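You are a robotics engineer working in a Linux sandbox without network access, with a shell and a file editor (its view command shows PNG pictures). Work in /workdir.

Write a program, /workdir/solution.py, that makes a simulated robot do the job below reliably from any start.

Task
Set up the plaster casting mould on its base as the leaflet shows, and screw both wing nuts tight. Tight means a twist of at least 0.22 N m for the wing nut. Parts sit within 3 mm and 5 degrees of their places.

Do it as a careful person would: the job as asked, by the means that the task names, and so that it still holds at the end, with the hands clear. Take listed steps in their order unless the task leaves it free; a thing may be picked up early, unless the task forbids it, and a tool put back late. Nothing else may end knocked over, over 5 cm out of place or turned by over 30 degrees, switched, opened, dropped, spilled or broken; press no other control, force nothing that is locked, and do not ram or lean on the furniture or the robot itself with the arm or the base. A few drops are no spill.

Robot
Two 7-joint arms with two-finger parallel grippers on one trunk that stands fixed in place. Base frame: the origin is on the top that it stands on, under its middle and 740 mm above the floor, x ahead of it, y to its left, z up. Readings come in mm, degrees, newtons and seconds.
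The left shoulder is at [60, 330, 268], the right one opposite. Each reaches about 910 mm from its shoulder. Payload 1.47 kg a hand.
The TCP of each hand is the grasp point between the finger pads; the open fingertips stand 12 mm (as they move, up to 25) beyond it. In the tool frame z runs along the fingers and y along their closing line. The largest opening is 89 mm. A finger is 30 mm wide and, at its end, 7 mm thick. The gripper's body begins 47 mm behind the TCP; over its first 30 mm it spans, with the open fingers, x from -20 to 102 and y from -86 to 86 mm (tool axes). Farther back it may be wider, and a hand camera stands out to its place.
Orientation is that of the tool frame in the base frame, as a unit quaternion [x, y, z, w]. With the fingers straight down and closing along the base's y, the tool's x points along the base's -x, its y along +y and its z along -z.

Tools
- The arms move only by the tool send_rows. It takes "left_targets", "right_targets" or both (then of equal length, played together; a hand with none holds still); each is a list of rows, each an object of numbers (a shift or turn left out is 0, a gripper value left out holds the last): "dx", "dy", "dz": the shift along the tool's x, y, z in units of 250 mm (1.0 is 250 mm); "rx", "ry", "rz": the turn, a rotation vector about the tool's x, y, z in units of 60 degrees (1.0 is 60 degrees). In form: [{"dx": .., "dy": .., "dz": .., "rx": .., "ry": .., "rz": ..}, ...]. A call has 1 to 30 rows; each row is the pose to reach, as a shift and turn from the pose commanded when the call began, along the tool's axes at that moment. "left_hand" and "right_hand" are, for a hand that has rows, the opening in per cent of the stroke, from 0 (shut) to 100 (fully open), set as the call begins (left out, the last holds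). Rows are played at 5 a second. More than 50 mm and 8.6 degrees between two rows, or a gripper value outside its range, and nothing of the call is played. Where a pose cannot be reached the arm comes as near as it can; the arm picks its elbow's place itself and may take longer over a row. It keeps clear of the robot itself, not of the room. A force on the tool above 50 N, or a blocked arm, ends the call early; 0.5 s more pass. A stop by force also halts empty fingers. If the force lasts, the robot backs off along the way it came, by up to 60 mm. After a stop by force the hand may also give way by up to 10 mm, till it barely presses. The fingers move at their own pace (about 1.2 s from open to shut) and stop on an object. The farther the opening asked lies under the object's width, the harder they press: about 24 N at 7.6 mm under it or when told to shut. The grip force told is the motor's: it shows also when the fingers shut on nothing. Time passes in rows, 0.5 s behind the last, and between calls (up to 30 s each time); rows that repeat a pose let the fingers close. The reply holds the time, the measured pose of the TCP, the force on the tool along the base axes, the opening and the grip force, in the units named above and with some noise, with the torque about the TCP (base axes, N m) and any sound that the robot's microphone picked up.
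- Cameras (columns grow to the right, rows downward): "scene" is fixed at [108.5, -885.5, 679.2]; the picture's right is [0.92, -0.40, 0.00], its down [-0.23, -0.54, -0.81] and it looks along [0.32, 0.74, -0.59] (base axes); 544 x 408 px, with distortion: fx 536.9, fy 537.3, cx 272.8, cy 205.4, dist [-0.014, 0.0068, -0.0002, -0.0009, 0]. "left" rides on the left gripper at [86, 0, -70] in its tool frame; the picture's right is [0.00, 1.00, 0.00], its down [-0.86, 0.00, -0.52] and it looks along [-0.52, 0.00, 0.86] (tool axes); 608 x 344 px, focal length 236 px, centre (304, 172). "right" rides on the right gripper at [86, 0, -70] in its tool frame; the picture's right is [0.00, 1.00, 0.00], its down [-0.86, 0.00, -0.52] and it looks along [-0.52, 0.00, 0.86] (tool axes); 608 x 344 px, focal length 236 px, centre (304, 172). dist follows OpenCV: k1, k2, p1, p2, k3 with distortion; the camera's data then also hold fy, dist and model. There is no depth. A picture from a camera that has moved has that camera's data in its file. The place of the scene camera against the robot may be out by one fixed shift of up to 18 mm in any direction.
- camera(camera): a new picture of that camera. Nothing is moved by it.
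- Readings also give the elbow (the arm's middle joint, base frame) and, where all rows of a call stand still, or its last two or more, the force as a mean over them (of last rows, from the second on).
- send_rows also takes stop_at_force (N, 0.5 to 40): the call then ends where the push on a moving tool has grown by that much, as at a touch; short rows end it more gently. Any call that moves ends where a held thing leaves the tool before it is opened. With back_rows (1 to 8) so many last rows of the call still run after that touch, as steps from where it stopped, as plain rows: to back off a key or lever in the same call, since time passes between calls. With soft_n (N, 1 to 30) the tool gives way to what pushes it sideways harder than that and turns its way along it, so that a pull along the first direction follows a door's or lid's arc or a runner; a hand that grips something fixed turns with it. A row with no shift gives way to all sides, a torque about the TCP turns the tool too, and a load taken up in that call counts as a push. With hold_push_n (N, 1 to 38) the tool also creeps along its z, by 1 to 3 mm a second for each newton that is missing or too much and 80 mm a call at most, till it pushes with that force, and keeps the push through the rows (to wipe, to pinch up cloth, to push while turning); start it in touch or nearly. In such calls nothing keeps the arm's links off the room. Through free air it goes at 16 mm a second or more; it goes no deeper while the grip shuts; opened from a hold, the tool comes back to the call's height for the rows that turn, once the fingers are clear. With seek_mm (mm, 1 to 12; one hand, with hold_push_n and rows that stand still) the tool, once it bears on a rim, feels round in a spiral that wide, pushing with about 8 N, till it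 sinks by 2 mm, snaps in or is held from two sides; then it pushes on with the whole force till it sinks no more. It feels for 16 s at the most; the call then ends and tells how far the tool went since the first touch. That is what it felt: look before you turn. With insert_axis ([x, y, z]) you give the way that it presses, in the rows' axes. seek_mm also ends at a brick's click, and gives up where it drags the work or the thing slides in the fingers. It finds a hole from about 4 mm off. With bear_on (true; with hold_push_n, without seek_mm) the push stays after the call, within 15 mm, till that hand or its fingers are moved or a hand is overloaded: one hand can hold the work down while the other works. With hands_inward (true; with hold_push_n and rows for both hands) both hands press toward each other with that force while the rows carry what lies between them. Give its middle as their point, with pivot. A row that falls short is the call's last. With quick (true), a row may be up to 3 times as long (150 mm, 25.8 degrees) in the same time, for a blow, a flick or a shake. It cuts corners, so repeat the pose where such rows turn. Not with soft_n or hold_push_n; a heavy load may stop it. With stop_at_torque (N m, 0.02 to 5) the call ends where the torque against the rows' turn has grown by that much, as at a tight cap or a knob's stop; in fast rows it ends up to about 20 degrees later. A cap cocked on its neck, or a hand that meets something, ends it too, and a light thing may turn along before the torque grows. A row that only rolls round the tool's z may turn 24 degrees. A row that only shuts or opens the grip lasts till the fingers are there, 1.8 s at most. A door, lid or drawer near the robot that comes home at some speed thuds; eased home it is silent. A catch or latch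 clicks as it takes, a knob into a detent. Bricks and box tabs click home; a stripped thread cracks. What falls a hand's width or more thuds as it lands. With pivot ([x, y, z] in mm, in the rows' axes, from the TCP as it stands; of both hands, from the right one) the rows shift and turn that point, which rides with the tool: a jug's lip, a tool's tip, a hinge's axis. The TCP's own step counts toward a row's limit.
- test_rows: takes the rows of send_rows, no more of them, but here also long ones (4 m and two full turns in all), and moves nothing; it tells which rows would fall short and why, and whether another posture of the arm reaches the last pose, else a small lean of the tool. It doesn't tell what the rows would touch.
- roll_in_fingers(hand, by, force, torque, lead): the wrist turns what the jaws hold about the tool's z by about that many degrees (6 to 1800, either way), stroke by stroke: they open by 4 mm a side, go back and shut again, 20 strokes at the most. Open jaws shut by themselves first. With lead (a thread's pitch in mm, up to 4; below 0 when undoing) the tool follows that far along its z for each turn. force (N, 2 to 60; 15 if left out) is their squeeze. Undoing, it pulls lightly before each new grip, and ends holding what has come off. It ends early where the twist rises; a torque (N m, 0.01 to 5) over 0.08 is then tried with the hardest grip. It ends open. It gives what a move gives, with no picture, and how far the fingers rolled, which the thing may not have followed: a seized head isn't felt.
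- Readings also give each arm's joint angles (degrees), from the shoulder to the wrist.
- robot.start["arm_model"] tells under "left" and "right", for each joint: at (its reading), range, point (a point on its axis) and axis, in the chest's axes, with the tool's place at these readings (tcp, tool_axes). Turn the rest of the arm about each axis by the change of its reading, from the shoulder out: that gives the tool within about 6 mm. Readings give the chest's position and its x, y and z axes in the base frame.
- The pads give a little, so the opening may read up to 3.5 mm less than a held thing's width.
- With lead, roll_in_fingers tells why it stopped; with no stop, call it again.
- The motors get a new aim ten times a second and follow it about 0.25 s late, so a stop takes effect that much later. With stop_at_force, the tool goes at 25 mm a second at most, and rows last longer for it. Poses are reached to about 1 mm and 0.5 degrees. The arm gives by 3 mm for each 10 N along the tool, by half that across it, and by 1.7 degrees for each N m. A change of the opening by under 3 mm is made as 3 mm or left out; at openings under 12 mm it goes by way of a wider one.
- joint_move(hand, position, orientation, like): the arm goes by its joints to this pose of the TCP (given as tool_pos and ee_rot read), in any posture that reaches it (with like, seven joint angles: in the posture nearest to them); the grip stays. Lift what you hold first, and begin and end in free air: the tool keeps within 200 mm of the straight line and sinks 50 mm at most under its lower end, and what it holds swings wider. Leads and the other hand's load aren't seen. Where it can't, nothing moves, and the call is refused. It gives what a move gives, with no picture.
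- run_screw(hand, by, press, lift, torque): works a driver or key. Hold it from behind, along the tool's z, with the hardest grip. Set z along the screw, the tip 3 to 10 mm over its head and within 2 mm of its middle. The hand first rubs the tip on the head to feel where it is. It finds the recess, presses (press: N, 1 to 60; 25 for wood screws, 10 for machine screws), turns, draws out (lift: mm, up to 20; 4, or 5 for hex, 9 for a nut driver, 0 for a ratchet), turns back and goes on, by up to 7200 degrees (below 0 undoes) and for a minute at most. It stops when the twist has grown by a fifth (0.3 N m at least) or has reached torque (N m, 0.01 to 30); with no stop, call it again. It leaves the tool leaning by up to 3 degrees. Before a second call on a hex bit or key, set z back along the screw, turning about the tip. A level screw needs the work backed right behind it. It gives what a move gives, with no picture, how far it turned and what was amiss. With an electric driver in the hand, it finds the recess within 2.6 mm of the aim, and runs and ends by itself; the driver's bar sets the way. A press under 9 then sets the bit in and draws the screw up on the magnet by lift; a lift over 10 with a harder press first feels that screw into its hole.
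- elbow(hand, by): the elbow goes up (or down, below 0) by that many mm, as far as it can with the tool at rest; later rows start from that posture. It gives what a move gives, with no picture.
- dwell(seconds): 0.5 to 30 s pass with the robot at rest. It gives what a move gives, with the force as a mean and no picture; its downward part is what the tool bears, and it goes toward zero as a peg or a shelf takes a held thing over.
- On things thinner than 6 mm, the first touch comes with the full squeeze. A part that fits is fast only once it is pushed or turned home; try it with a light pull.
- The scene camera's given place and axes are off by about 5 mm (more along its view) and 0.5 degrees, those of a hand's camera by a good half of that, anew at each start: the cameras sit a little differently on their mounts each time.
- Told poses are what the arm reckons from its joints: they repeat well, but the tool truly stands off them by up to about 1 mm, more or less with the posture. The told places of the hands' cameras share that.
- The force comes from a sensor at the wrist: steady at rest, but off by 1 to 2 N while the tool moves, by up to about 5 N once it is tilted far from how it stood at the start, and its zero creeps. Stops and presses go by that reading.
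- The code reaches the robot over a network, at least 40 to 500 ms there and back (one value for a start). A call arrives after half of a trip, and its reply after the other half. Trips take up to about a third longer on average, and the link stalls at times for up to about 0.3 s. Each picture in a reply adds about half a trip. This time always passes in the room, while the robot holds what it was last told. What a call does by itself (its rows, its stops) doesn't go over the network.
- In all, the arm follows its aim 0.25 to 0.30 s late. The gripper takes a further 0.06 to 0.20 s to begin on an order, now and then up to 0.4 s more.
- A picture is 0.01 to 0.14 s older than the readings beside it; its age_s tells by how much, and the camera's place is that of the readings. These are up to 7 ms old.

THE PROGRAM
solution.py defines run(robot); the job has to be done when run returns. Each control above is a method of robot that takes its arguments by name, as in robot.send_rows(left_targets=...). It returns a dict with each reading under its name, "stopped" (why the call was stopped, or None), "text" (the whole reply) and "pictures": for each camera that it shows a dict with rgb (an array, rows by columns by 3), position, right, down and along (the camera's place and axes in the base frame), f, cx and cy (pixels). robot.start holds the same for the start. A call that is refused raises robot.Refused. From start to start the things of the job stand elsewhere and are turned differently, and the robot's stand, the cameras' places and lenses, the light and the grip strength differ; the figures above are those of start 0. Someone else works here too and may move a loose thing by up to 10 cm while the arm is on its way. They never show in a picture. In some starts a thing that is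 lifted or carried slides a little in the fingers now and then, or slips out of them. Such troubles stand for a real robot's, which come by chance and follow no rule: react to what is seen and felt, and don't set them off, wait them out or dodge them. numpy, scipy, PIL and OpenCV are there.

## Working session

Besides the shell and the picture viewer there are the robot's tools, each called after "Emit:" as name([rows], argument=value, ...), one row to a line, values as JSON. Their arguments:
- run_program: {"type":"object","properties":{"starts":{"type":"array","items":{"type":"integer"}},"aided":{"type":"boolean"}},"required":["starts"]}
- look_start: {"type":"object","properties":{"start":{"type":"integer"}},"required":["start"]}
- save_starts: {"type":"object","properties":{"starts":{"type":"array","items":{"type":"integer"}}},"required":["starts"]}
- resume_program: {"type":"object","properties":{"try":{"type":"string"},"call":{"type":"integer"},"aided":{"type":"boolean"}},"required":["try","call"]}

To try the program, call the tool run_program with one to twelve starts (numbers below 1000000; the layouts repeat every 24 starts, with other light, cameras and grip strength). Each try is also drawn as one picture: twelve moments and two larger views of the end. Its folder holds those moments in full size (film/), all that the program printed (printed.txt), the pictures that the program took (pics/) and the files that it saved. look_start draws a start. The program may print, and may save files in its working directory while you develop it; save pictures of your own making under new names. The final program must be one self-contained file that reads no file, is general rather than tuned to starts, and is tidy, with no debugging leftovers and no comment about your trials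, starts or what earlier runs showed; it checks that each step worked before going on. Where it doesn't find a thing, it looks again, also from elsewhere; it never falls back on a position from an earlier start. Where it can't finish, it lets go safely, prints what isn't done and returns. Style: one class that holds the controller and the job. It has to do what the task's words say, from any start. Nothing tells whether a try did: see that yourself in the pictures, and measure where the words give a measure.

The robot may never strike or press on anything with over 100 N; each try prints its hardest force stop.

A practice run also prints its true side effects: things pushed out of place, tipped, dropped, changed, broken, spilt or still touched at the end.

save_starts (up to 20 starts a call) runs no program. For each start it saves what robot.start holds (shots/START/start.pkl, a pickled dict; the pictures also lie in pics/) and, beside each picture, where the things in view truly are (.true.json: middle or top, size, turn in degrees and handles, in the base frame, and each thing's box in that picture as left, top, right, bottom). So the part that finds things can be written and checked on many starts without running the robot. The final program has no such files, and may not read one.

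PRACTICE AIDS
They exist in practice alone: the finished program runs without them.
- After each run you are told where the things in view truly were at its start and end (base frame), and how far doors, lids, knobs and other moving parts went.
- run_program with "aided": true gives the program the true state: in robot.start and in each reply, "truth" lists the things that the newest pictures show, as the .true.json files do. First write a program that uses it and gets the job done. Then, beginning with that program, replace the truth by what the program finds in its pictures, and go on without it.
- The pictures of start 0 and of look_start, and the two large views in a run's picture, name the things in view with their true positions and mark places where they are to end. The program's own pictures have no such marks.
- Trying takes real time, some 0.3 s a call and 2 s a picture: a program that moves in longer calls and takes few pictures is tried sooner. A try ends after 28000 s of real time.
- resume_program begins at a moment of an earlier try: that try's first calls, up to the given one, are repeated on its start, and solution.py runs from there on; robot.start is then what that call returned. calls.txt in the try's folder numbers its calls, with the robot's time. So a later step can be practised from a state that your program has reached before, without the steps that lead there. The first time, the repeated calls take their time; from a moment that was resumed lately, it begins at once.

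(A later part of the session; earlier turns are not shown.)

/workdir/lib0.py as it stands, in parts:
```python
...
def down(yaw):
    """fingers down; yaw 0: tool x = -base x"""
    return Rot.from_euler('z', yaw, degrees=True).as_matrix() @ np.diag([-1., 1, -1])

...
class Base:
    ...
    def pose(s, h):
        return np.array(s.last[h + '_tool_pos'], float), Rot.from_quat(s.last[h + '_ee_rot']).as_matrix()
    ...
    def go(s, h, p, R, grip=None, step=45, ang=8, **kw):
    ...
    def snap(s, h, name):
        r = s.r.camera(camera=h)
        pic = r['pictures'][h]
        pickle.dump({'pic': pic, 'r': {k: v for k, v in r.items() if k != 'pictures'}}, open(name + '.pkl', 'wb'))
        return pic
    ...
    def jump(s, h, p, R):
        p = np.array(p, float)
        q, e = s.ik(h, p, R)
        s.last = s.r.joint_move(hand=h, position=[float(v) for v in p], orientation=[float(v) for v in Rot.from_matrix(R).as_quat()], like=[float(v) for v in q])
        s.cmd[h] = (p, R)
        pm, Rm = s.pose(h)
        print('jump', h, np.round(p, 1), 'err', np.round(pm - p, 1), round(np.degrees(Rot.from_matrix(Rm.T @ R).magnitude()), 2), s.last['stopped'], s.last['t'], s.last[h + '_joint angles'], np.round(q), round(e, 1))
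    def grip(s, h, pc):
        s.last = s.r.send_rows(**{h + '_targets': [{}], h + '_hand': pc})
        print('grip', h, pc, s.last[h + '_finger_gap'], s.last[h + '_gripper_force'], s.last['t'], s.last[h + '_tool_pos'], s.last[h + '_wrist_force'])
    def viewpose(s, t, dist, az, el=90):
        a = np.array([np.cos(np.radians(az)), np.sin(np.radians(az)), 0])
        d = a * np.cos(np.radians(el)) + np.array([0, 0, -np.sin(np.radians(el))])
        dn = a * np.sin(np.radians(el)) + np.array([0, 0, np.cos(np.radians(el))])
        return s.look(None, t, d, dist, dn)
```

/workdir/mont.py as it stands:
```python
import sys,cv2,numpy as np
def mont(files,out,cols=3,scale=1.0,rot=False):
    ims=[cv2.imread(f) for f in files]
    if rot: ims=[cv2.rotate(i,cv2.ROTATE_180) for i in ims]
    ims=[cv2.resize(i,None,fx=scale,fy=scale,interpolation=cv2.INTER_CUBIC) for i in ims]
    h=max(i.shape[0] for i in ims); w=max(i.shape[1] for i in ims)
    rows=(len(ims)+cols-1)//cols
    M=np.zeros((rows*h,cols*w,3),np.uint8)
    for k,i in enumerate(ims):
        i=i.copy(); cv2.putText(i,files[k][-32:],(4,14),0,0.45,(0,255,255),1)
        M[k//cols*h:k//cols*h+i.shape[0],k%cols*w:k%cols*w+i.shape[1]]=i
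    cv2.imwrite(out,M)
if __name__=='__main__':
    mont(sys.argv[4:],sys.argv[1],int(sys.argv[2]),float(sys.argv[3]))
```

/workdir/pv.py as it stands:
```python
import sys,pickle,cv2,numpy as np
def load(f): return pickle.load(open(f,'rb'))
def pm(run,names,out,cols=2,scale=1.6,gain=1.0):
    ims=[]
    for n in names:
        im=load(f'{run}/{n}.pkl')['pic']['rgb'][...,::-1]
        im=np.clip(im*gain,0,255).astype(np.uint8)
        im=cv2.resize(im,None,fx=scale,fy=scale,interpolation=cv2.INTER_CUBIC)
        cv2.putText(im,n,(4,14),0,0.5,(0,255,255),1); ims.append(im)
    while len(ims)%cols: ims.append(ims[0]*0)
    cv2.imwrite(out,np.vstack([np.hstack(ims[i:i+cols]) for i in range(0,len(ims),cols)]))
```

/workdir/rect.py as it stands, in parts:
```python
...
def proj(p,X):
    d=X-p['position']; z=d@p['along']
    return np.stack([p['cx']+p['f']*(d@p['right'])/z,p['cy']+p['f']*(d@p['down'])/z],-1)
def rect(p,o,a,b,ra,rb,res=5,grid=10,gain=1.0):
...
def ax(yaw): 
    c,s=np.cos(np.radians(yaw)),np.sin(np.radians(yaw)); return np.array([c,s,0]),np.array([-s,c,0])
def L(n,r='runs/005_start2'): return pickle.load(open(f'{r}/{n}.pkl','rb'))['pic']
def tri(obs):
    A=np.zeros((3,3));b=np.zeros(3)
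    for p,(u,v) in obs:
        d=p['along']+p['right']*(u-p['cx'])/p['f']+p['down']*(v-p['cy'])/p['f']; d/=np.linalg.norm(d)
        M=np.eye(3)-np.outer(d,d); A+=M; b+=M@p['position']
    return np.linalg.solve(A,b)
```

View /workdir/v/a.png

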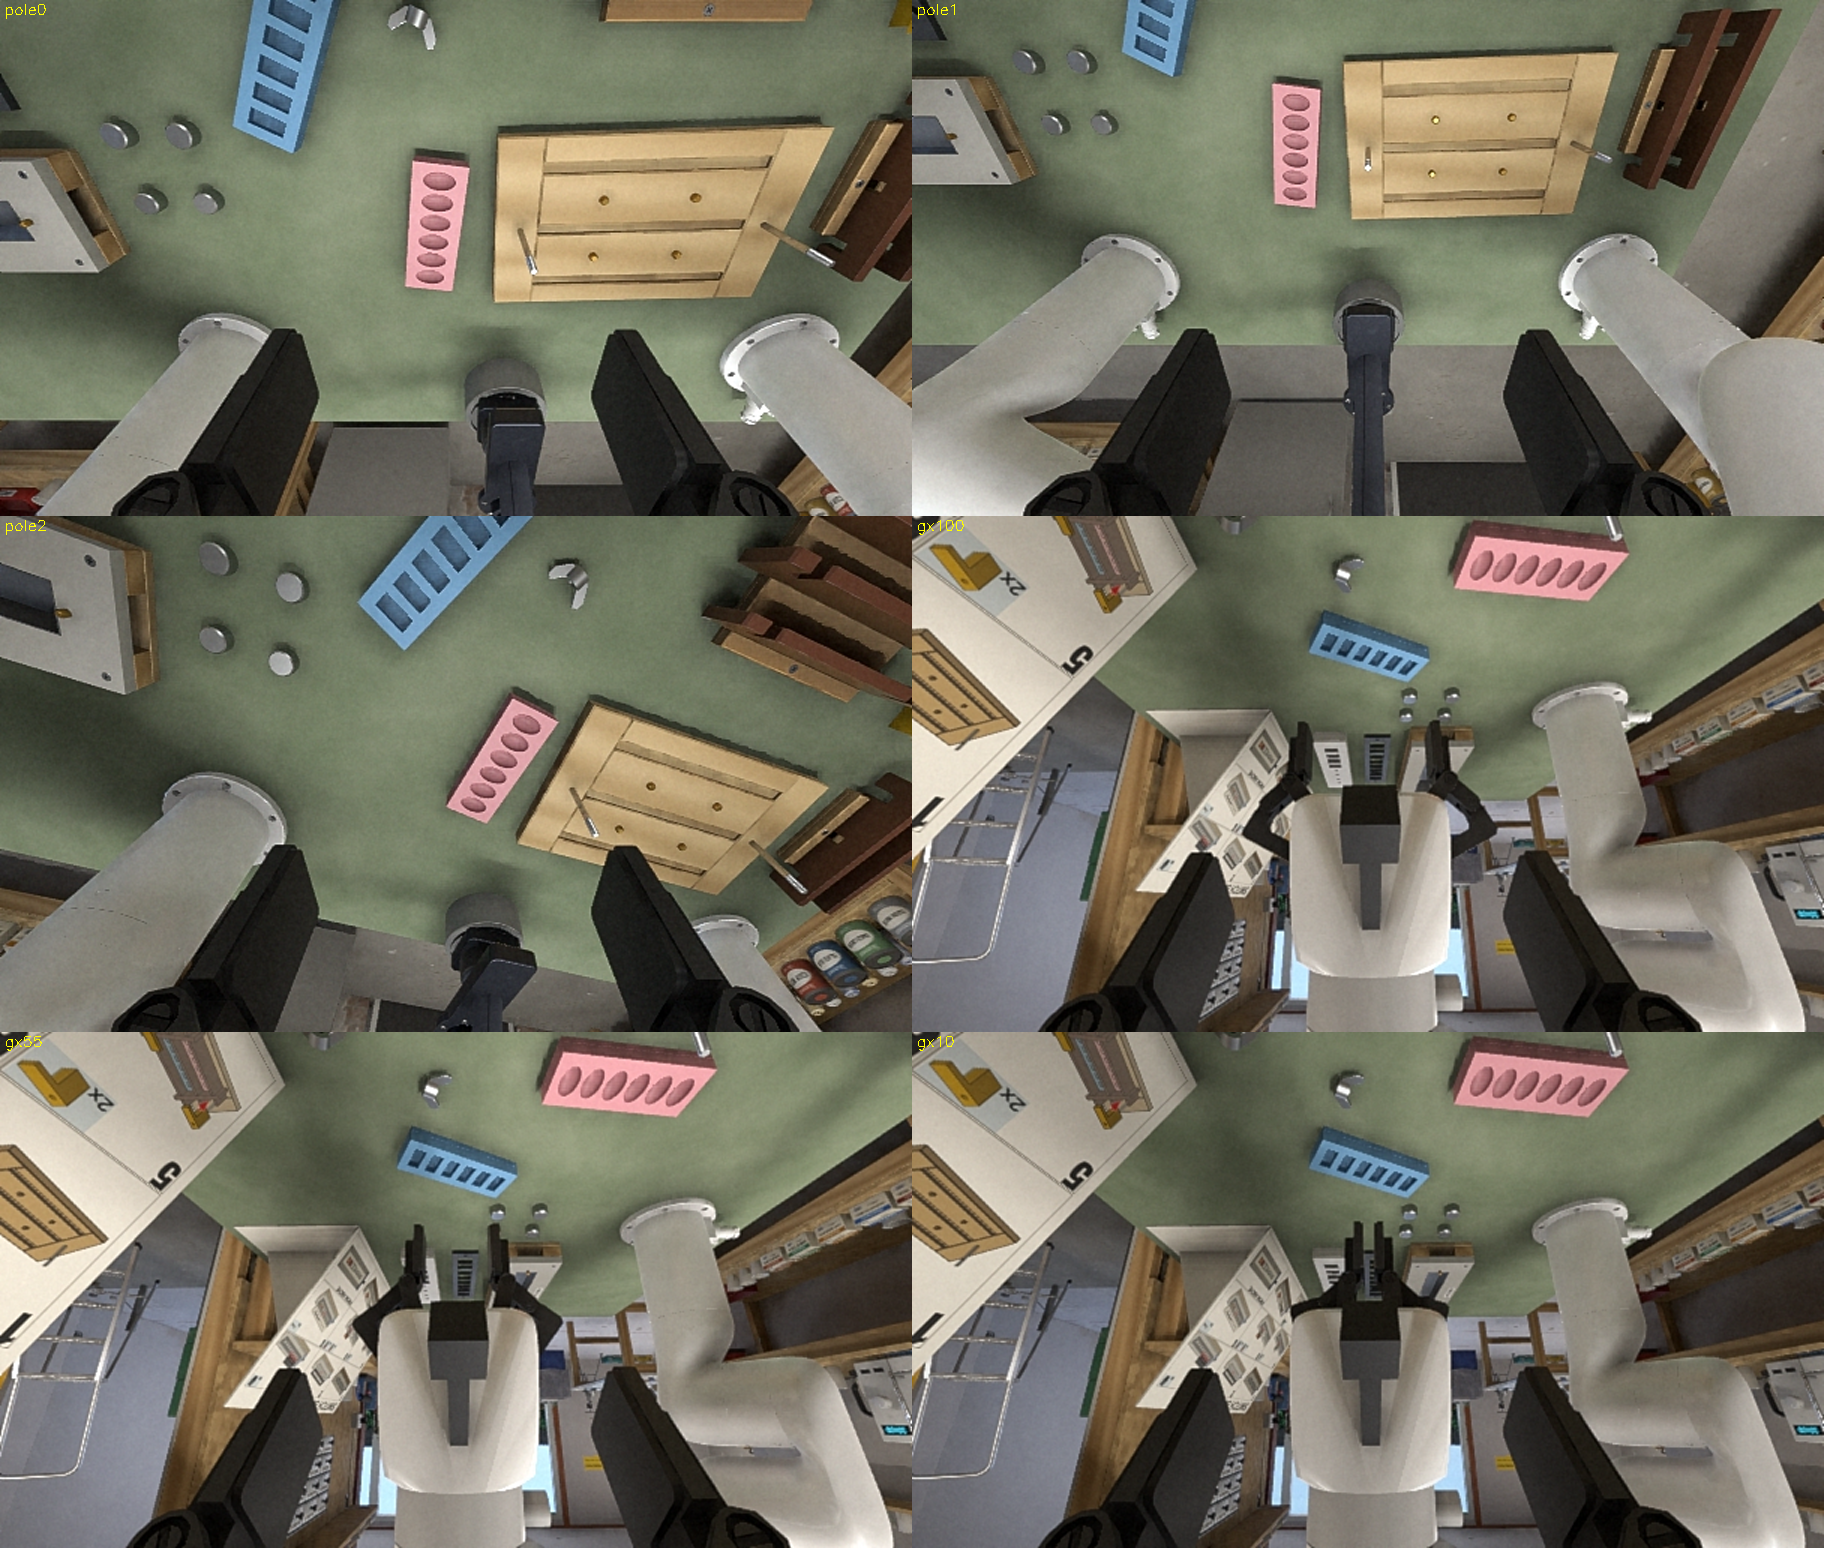

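View /workdir/v/b.png

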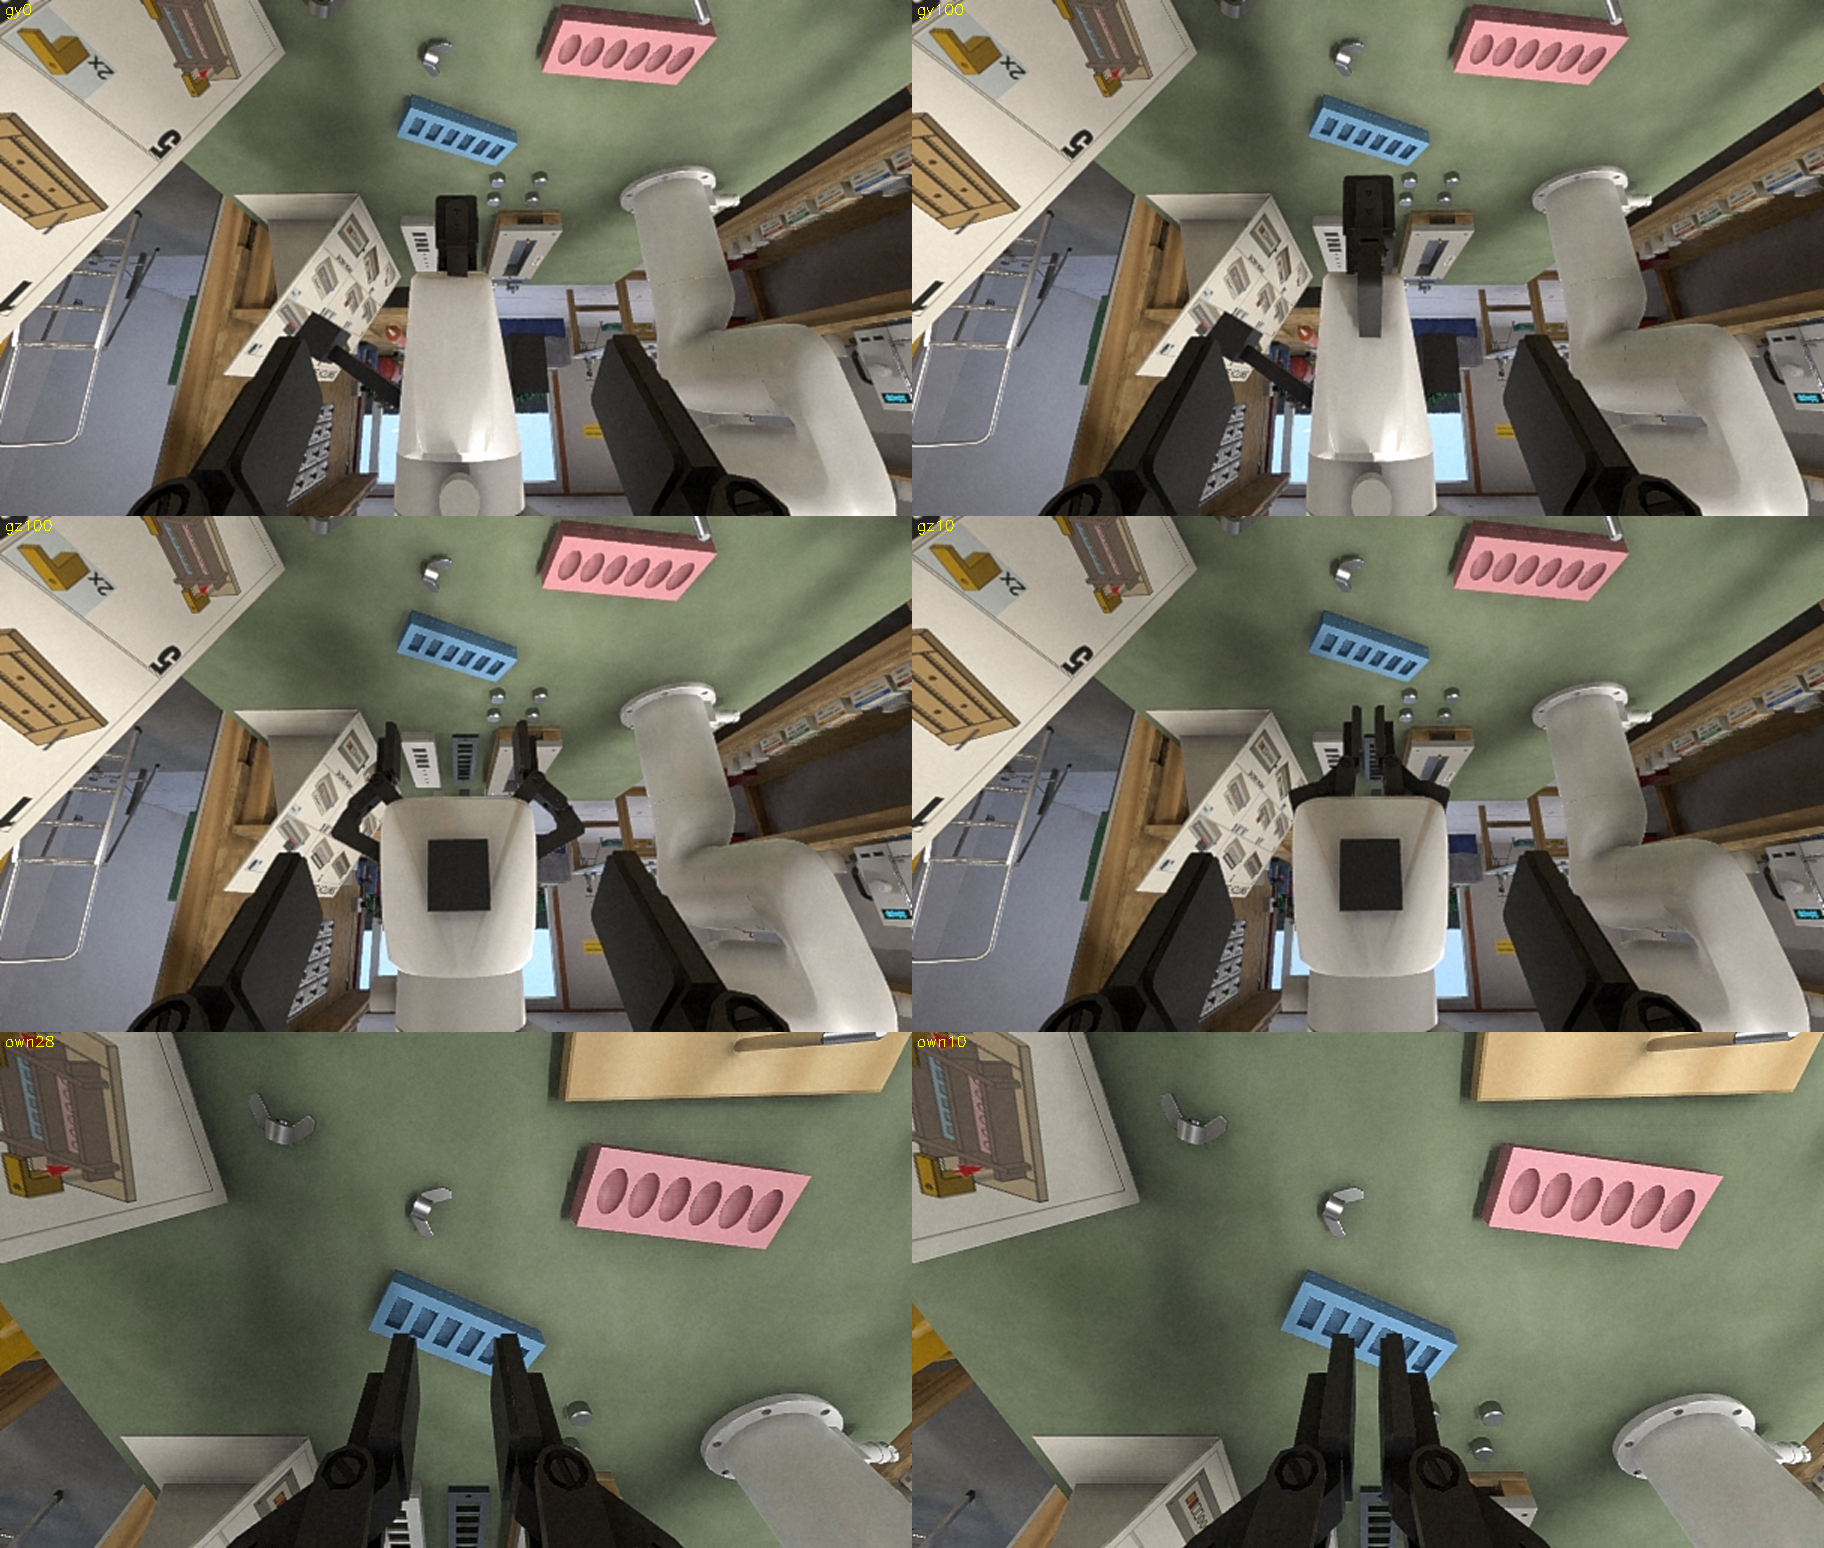

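```bash
cd /workdir; python3 - <<'E'
from rect import *
from scipy.spatial.transform import Rotation as Rot
r='runs/006_start2'
def T(n):
    d=pickle.load(open(f'{r}/{n}.pkl','rb')); return d['pic'],np.array(d['r']['left_tool_pos']),Rot.from_quat(d['r']['left_ee_rot']).as_matrix()
ims=[]
for n in ('gx100','gx55','gx10'):
    p,t,R=T(n); ims.append(rect(p,t,R[:,1],-R[:,2],(-95,95),(-35,130),3.3,gain=1.6))
p,t,R=T('gy0'); b=[rect(p,t,R[:,0],-R[:,2],(-75,115),(-35,130),3.3,gain=1.6)]
p,t,R=T('gy100'); b+=[rect(p,t+R[:,1]*48*np.sign((p['position']-t)@R[:,1]),R[:,0],-R[:,2],(-75,115),(-35,130),3.3,gain=1.6)]
p,t,R=T('gx10'); b+=[rect(p,t+R[:,0]*86,R[:,1],-R[:,2],(-95,95),(-35,130),3.3,gain=1.6)]
cv2.imwrite('v/a.png',np.vstack([np.hstack(ims),np.hstack(b)]))
s=1/1.5
P0,P1,P2=L('pole0',r),L('pole1',r),L('pole2',r)
print(tri([(P0,(489*s,410*s)),(P1,((1345-912)*s,308*s)),(P2,(490*s,(951-516)*s))]))
print(tri([(P0,(543*s,410*s)),(P1,((1392-912)*s,308*s)),(P2,(535*s,(960-516)*s))]))
cv2.imwrite('v/b.png',rect(P1,[0,0,0],[0,-1,0],[1,0,0],(-450,450),(-150,450),1.6,50))
E
```

```text
Traceback (most recent call last):
  File "<stdin>", line 8, in <module>
  File "<stdin>", line 5, in T
KeyError: 'left_tool_pos'
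```

View /workdir/v/a.png

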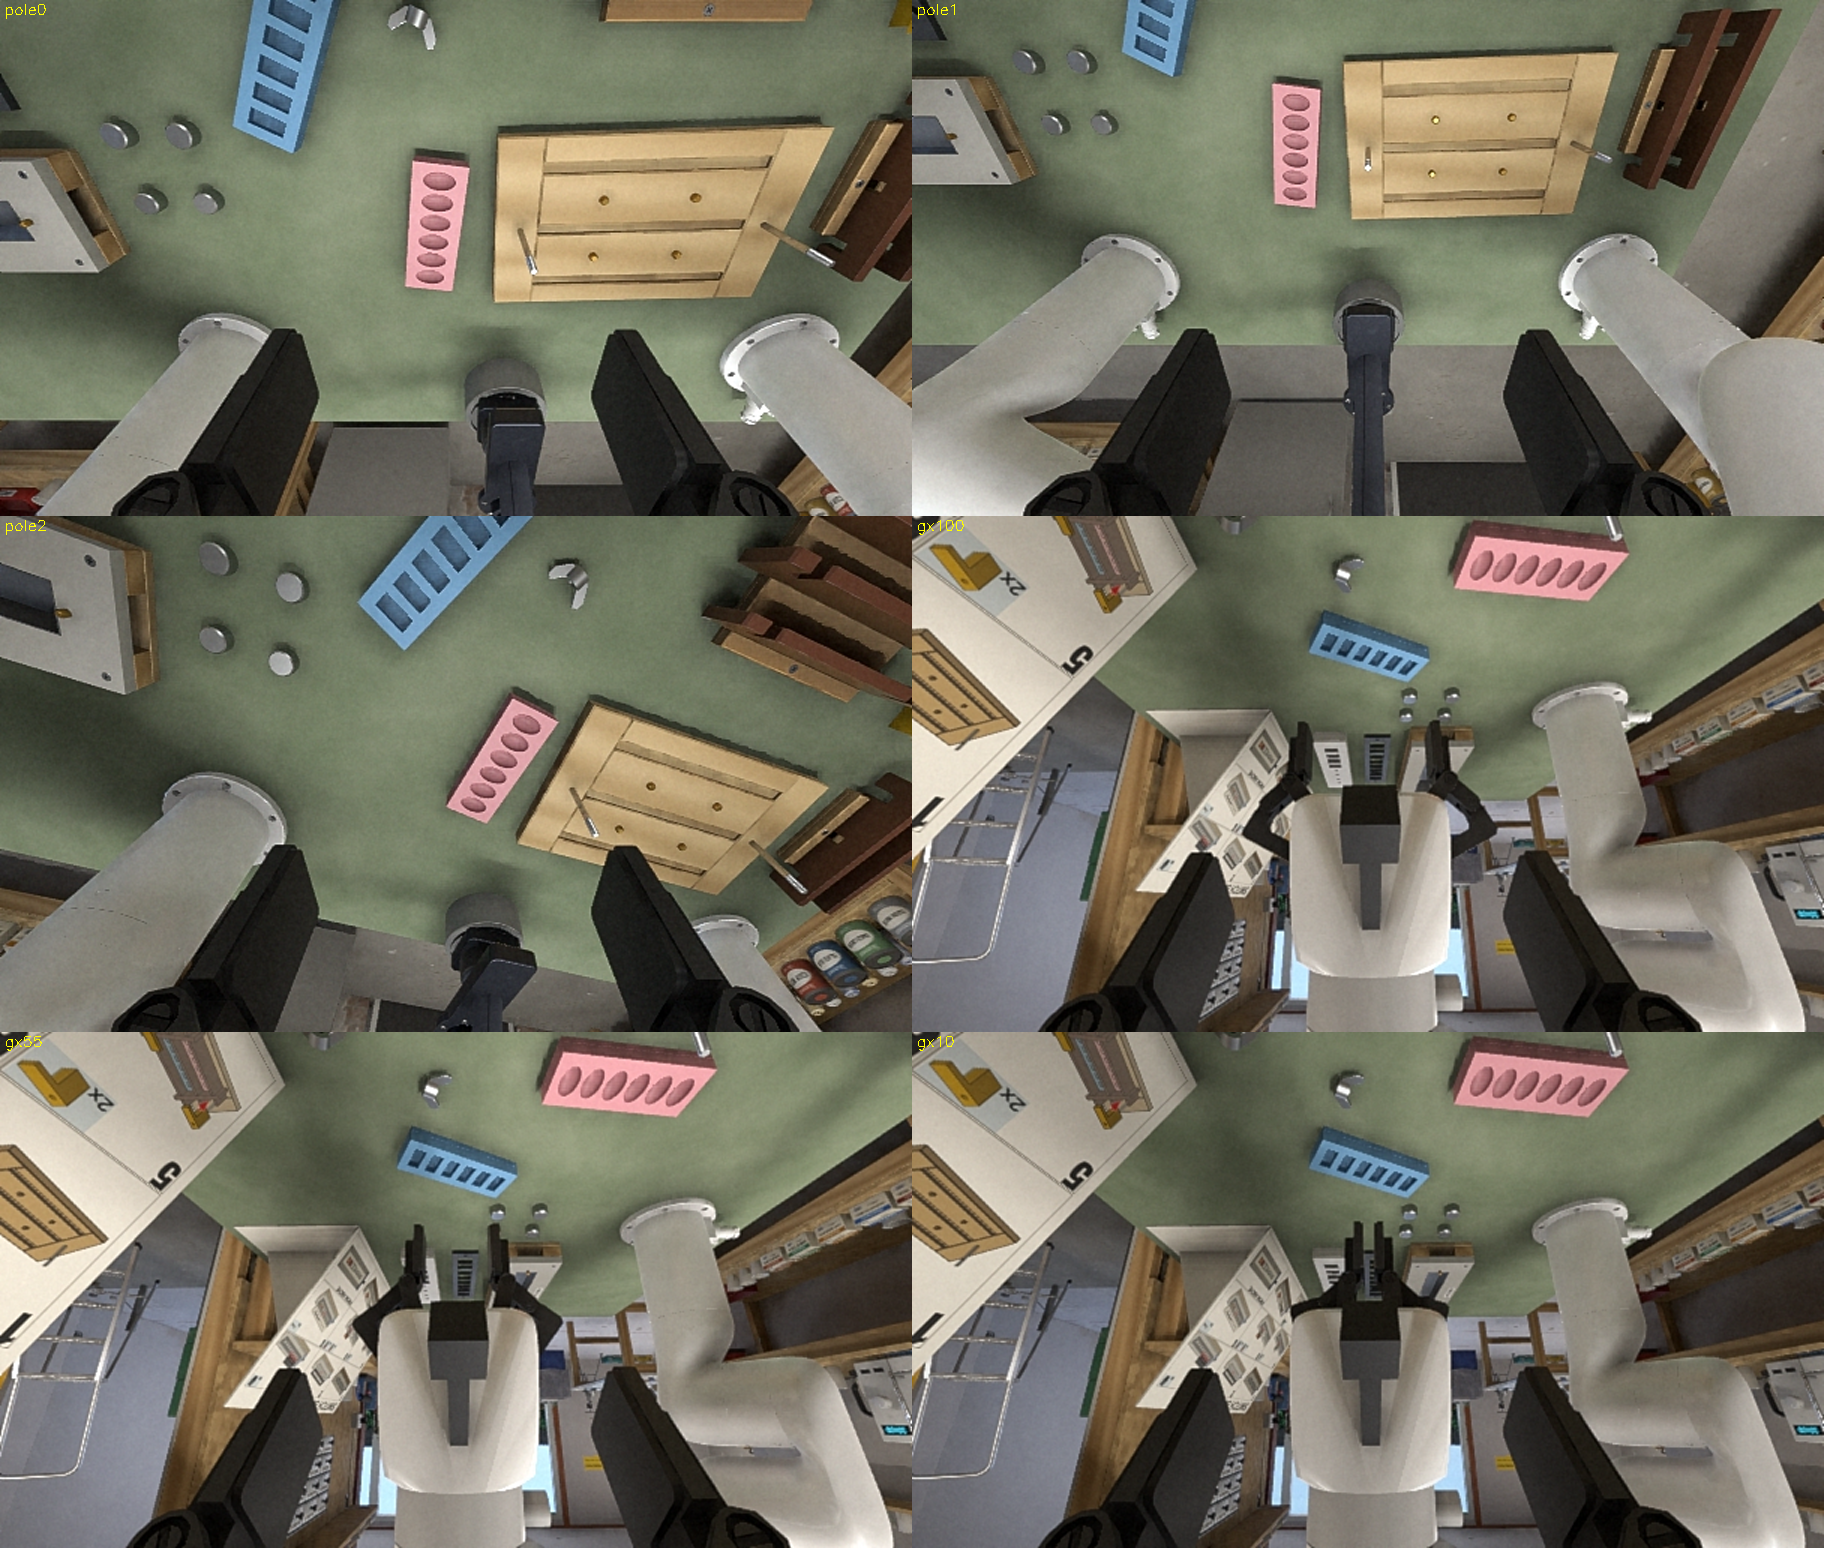

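```bash
cd /workdir; python3 - <<'E'
from rect import *
from lib0 import down
r='runs/006_start2'
print({k:str(v)[:300] for k,v in pickle.load(open(f'{r}/gx10.pkl','rb'))['r'].items()})
def T(n):
    return L(n,r),np.array([379.7,99.7,169.8]),down({'x':90,'y':180,'z':270}[n[1]])
ims=[]
for n in ('gx100','gx55','gx10'):
    p,t,R=T(n); ims.append(rect(p,t,R[:,1],-R[:,2],(-95,95),(-35,130),3.3,gain=1.6))
p,t,R=T('gy0'); b=[rect(p,t,R[:,0],-R[:,2],(-75,115),(-35,130),3.3,gain=1.6)]
p,t,R=T('gy100'); b+=[rect(p,t+R[:,1]*48*np.sign((p['position']-t)@R[:,1]),R[:,0],-R[:,2],(-75,115),(-35,130),3.3,gain=1.6)]
p,t,R=T('gx10'); b+=[rect(p,t+R[:,0]*86,R[:,1],-R[:,2],(-95,95),(-35,130),3.3,gain=1.6)]
cv2.imwrite('v/a.png',np.vstack([np.hstack(ims),np.hstack(b)]))
s=1/1.5
P0,P1,P2=L('pole0',r),L('pole1',r),L('pole2',r)
print(tri([(P0,(489*s,410*s)),(P1,((1345-912)*s,308*s)),(P2,(490*s,(951-516)*s))]))
print(tri([(P0,(543*s,410*s)),(P1,((1392-912)*s,308*s)),(P2,(535*s,(960-516)*s))]))
E
```

```text
{'stopped': 'None', 'text': 'taken', 'taken': ''}
[74.35770161 29.45927187 99.78320238]
[ 70.47642233 -24.89051898  96.04743513]
```

View /workdir/v/a.png

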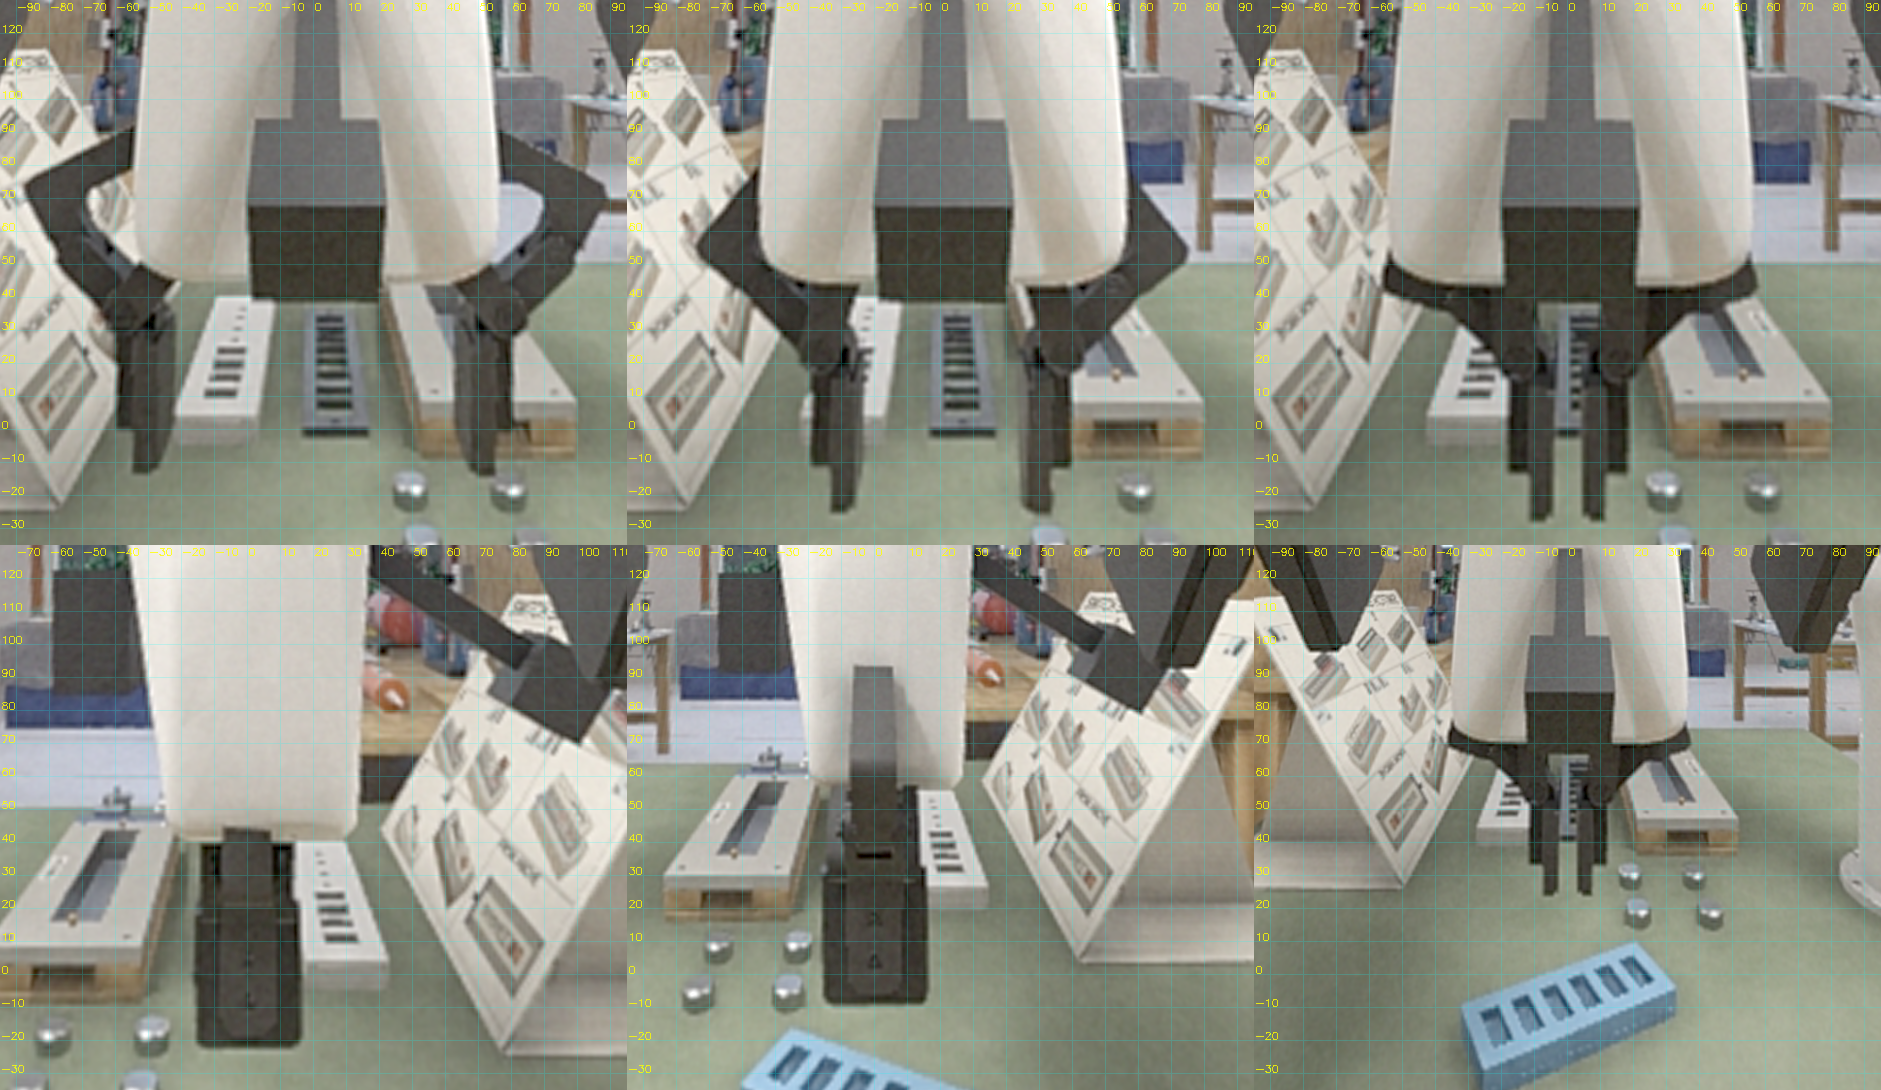

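```bash
cd /workdir
python3 - <<'E'
from rect import *
import json
np.set_printoptions(precision=2,suppress=True,linewidth=200)
import matplotlib; matplotlib.use('Agg')
E
python3 - <<'E'
from rect import *
import json
np.set_printoptions(precision=2,suppress=True,linewidth=200)
from collections import defaultdict
S=defaultdict(list)
for s in range(24):
  st=pickle.load(open(f'shots/{s}/start.pkl','rb'))
  for h in ('left','right'):
    p=st['pictures'][h]; im=cv2.GaussianBlur(p['rgb'].astype(np.float32),(0,0),0.7)+2
    ab=np.dstack([np.log(im[...,0]/im[...,1]),np.log(im[...,2]/im[...,1]),im.max(2)])
    m=(ab[...,0]<0.06)&(ab[...,1]<-0.12)&(im[...,1]>45)
    tab=np.median(ab[m],0)
    S['table'].append(np.r_[tab,m.mean()])
    for t in json.load(open(f'shots/{s}/pics/000_{h}.true.json'))['things']:
        a,b=ax(t['yaw']); c=np.array(t['centre']); c[2]=t['foot_top_z'][1]
        n=t['name']
        if 'leaf' in n or 'knob' in n or 'nut' in n: continue
        if n=='mould base': c[2]=18; c=c+b*29
        if 'bead' in n or 'dentil' in n: c=c+b*19
        for nm,cc in ((n,c),)+(((n+' side',c-[0,0,9]+b*t['size'][1]/2*np.sign((p['position']-c)@b)-(b*19 if 'mould' in n else 0)),) if n!='mould base' else ()):
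          u,v=proj(p,cc).astype(int)
          if 0<u<608 and 0<v<205: S[nm].append(np.r_[ab[v,u,:2]-tab[:2],ab[v,u,2]/tab[2],0])
for k,v in S.items():
    v=np.array(v); print(k,len(v)); print(np.percentile(v,[0,10,50,90,100],axis=0).T[:4 if k=='table' else 3])
E
```

```text
table 48
[[ -0.14  -0.12  -0.07  -0.01   0.06]
 [ -0.37  -0.26  -0.23  -0.19  -0.13]
 [ 91.43 103.21 117.67 125.07 132.83]
 [  0.01   0.12   0.29   0.36   0.47]]
mould base 21
[[ 0.21  0.21  0.22  0.23  0.23]
 [-0.1  -0.09 -0.07 -0.06 -0.05]
 [ 1.5   1.62  1.76  1.85  1.88]]
pink bead mould 19
[[0.16 0.36 0.43 0.45 0.46]
 [0.05 0.22 0.25 0.27 0.29]
 [0.8  1.65 1.89 2.02 2.1 ]]
pink bead mould side 19
[[0.03 0.13 0.43 0.49 0.52]
 [0.05 0.09 0.19 0.25 0.29]
 [0.67 0.78 1.11 1.68 1.96]]
long board 142
[[ 0.12  0.36  0.51  0.54  0.58]
 [-0.26 -0.13 -0.09 -0.01  0.15]
 [ 0.52  0.67  0.77  0.87  1.23]]
long board side 142
[[ 0.32  0.42  0.5   0.57  0.65]
 [-0.43 -0.32 -0.23 -0.11 -0.05]
 [ 0.35  0.41  0.57  0.77  0.88]]
end board 60
[[ 0.01  0.32  0.42  0.53  0.6 ]
 [-0.39 -0.16 -0.02  0.08  0.11]
 [ 0.42  0.64  0.84  0.98  1.05]]
end board side 62
[[ 0.28  0.36  0.48  0.57  0.6 ]
 [-0.55 -0.43 -0.25 -0.06  0.09]
 [ 0.34  0.37  0.48  0.86  1.14]]
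clamp block 83
[[ 0.17  0.27  0.29  0.3   0.31]
 [-1.87 -1.67 -1.45 -1.06 -0.75]
 [ 1.35  1.59  1.83  1.97  2.15]]
clamp block side 85
[[-0.    0.1   0.27  0.32  0.34]
 [-2.78 -1.66 -1.   -0.16 -0.01]
 [ 0.51  0.73  1.06  1.43  1.93]]
blue dentil mould 4
[[-0.26 -0.26 -0.25 -0.22 -0.21]
 [ 0.39  0.4   0.42  0.42  0.42]
 [ 1.63  1.66  1.82  1.98  2.01]]
blue dentil mould side 4
[[-0.31 -0.3  -0.29 -0.26 -0.25]
 [ 0.38  0.39  0.41  0.42  0.42]
 [ 0.86  0.87  0.97  1.14  1.18]]Traceback (most recent call last):
  File "<stdin>", line 4, in <module>
ModuleNotFoundError: No module named 'matplotlib'
```

```bash
cd /workdir; cat lib0.py > solution.py; cat >> solution.py <<'E'

def tip(g): return 12+np.sqrt(55**2-(g/2-9)**2)-42
def run(robot):
    b = Base(robot)
    T=robot.start['truth']
    def show(name,h,dist,dz,el=5):
        o='left' if h=='right' else 'right'
        t=b.cmd[h][0]+[0,0,-dz]
        p,R=b.viewpose(t,dist,90 if o=='right' else -90,el)
        back=np.array([0,-90 if o=='right' else 90,30])
        b.jump(o,p+back,R); b.go(o,p,R); b.snap(o,name); b.snap(h,name+'_own')
        np.save(name+'_pose.npy',np.c_[b.pose(h)[1],b.pose(h)[0]])
        return o,p+back,R
    def pick(h,xy,yaw,z,w,op):
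        b.jump(h,[*xy,220],down(yaw)); b.grip(h,(w+op)/0.89)
        b.go(h,[*xy,z+tip(w)+25],down(yaw)); b.go(h,[*xy,z+tip(w)],down(yaw),stop_at_force=8)
        b.grip(h,0); b.go(h,[*xy,220],down(yaw)); b.grip(h,0)
    def put(h,xy,yaw,z,w,op):
        b.jump(h,[*xy,220],down(yaw))
        b.go(h,[*xy,z+tip(w)+25],down(yaw)); b.go(h,[*xy,z+tip(w)-2],down(yaw),stop_at_force=4)
        b.grip(h,(w+op)/0.89); b.go(h,[*xy,220],down(yaw))
    b.jump('left',[300,200,300],down(90))
    for name,xy,yaw,z,w,op,dist,dz in (('long',(417,-115),90,40,9,16,170,35),('end',(280,-304),180,35,9,16,170,35),('clamp',(409-16*np.cos(np.radians(13)),-348+16*np.sin(np.radians(13))),167,36,24,16,150,35)):
        pick('right',xy,yaw,z,w,op)
        b.jump('right',[330,-60,260],down(180))
        o,pb,R=show(name,'right',dist,dz)
        b.go(o,pb,R)
        if name=='clamp':
            b.go('right',[330,-60,260],Rot.from_euler('x',50,degrees=True).as_matrix()@down(180))
            o,pb,R=show('clampu','right',190,20); b.go(o,pb,R)
        b.jump('left',[300,200,300],down(90))
        put('right',xy,yaw,z,w,op)
    b.jump('right',[330,-300,300],down(180))
    pick('left',(234,81),173,4,48,16)
    b.jump('left',[330,60,260],Rot.from_euler('x',-55,degrees=True).as_matrix()@down(180))
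    o,pb,R=show('mould','left',190,15); b.go(o,pb,R)
    b.jump('right',[330,-300,300],down(180))
    put('left',(234,81),173,4,48,16)
    b.grip('left',100)
    for k,(az,el) in enumerate(((0,75),(155,60),(245,60),(65,60))):
        p,R=b.viewpose([397,90,8],140,az,el); p=p+np.array([np.cos(np.radians(az)),np.sin(np.radians(az)),0])*35*(k>0)
        b.jump('left',p+[0,0,120],R); b.go('left',p,R); b.snap('left','nv%d'%k); b.go('left',p+[0,0,120],R)
    pick('left',(397,90),155,2,36,14)
    for k,yaw in enumerate((90,180,270)):
        b.jump('left',[330,60,260],down(yaw))
        o,pb,R=show('nut%d'%k,'left',150,15); b.go(o,pb,R)
    b.jump('left',[330,60,260],Rot.from_euler('x',-60,degrees=True).as_matrix()@down(270))
    o,pb,R=show('nut3','left',170,10); b.go(o,pb,R)
E
```

```text
(no output)
```

Emit:
run_program(starts=[2], aided=true)

```text
start 2: the program ran to its end; ended at 214 s after 132 calls; force stops 0; side effects: none; picture: runs/007_start2/film.png
truly, at the start (base frame, mm): mould base middle [239.0, -112.0, 44.0], turned -88.0 degrees; pink bead mould middle [234.0, 81.0, 10.0], turned -7.0 degrees; blue dentil mould middle [376.0, 188.0, 10.0], turned -27.0 degrees; long board middle [417.0, -115.0, 31.0], turned -90.0 degrees; long board middle [457.0, -115.0, 31.0], turned -90.0 degrees; long board middle [497.0, -115.0, 31.0], turned -90.0 degrees; end board middle [280.0, -304.0, 28.0], turned 0.0 degrees; clamp block middle [407.0, -257.0, 27.0], turned 99.0 degrees; end board middle [280.0, -346.0, 28.0], turned 0.0 degrees; clamp block middle [409.0, -348.0, 27.0], turned -13.0 degrees; wing nut middle [397.0, 90.0, 8.0], turned -115.0 degrees; wing nut middle [480.0, 38.0, 8.0], turned -23.0 degrees; mould leaflet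 middle [626.0, -124.0, 133.0], turned -90.0 degrees
truly, at the end (base frame, mm): mould base middle [239.0, -112.0, 44.0], turned -88.0 degrees; pink bead mould middle [233.0, 80.0, 10.0], turned -7.0 degrees; blue dentil mould middle [376.0, 188.0, 10.0], turned -27.0 degrees; long board middle [417.0, -115.0, 31.0], turned -90.0 degrees; long board middle [457.0, -115.0, 31.0], turned -90.0 degrees; long board middle [497.0, -115.0, 31.0], turned -90.0 degrees; end board middle [281.0, -305.0, 28.0], turned 0.0 degrees; clamp block middle [407.0, -257.0, 27.0], turned 99.0 degrees; end board middle [280.0, -346.0, 28.0], turned 0.0 degrees; clamp block middle [407.0, -348.0, 27.0], turned -13.0 degrees; wing nut middle [460.0, 114.0, 8.0], turned -86.0 degrees; wing nut middle [480.0, 38.0, 8.0], turned -23.0 degrees; dimmer knob middle [320.0, 290.0, 7.0], turned -90.0 degrees; dimmer knob middle [260.0, 290.0, 7.0], turned -90.0 degrees; mould leaflet middle [626.0, -124.0, 133.0], turned -90.0 degrees; dimmer knob middle [320.0, 344.0, 7.0], turned -90.0 degrees
ght_gripper_force: 0.1
right_joint angles: [23.8, -28.1, 9.1, 148.2, 73.7, 50.5, 77.0]
right_elbow: [-28.0, -360.0, 551.0]
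right joints allow a turn about the tool's z of: [90.0, -260.0]
chest position: [-0.0, 0.0, 268.0]
chest axes: [[1.0, 0.0, 0.0], [0.0, 1.0, 0.0], [0.0, 0.0, 1.0]]
go right [330.   17.8 286.2] err [  5.5 -14.    5.2] 1.97 None 190.8 [23.8, -28.1, 9.1, 148.2, 73.7, 50.5, 77.0] []
.309, -0.313]
right_wrist_force: [1.0, -1.0, 1.1]
right_wrist_torque: [-0.04, 0.16, 0.04]
right_finger_gap: 39.7
right_gripper_force: 0.0
right_joint angles: [18.8, -38.3, 3.7, 150.7, 60.6, 60.3, 82.9]
right_elbow: [-73.9, -372.2, 531.0]
right joints allow a turn about the tool's z of: [90.0, -350.0]
chest position: [-0.0, 0.0, 268.0]
chest axes: [[1.0, 0.0, 0.0], [0.0, 1.0, 0.0], [0.0, 0.0, 1.0]]
go right [330.  -72.2 316.2] err [-5.4 15.4 -3.2] 1.71 None 192.7 [18.8, -38.3, 3.7, 150.7, 60.6, 60.3, 82.9] []
jump left [330.  60. 260.] err [-0.2 -0.3 -0.3] 0.16 None 195.4 [40.9, -18.1, 3.7, 130.1, 1.2, 67.9, 43.9] [ 45. -18.   0. 130.   0.  68.  45.] 0.0
jump right [330.  -72.2 316.2] err [ 0.4 -0.4  0.4] 0.16 None 196.4 [17.9, -38.3, 0.4, 150.7, 60.0, 62.8, 81.0] [ 19. -38.   0. 151.  60.  62.  81.] 0.0
go right [330.   17.8 286.2] err [-0.2  0.4 -0.2] 0.26 None 197.8 [24.5, -26.8, 11.8, 147.2, 73.4, 48.2, 78.8] []
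go right [330.  -72.2 316.2] err [-0.3  0.1 -0.1] 0.23 None 199.8 [17.7, -38.5, 0.6, 151.0, 60.3, 62.8, 80.9] []
jump left [330.  60. 260.] err [-0.3 -0.4 -0.3] 0.3 None 202.5 [44.4, -18.1, 0.7, 130.0, 0.0, 68.0, 135.2] [ 45. -18.   0. 130.   0.  68. 135.] 0.0
jump right [330.  -72.2 316.2] err [-0.1 -0.   0. ] 0.13 None 203.5 [17.7, -38.4, 0.6, 150.8, 60.1, 62.9, 81.0] [ 19. -38.   0. 151.  60.  62.  81.] 0.0
go right [330.   17.8 286.2] err [-0.3 -0.3 -0.2] 0.26 None 204.8 [24.2, -26.9, 12.0, 147.3, 73.4, 48.4, 78.7] []
go right [330.  -72.2 316.2] err [-0.6 -0.5  0.4] 0.3 None 206.9 [17.5, -38.6, 0.7, 151.0, 60.3, 62.9, 80.9] []
jump left [330.  60. 260.] err [-0.1  0.2  0.4] 0.12 None 209.3 [19.5, -32.2, 0.1, 157.1, 73.5, 58.4, 65.2] [ 20. -32.   0. 157.  73.  58.  65.] 0.0
jump right [330.  -92.1 322.9] err [-0.2  0.4  0.4] 0.16 None 210.3 [13.1, -39.9, 0.2, 150.4, 58.4, 67.7, 80.2] [ 13. -40.   0. 150.  58.  68.  80.] 0.0
go right [330.   -2.1 292.9] err [ 0.2 -0.3 -0.6] 0.18 None 211.7 [19.6, -30.1, 12.2, 148.4, 71.5, 53.1, 78.8] []
go right [330.  -92.1 322.9] err [-0.4  0.1 -0.2] 0.23 None 213.8 [13.1, -40.0, 0.2, 150.6, 58.5, 67.6, 80.1] []
```

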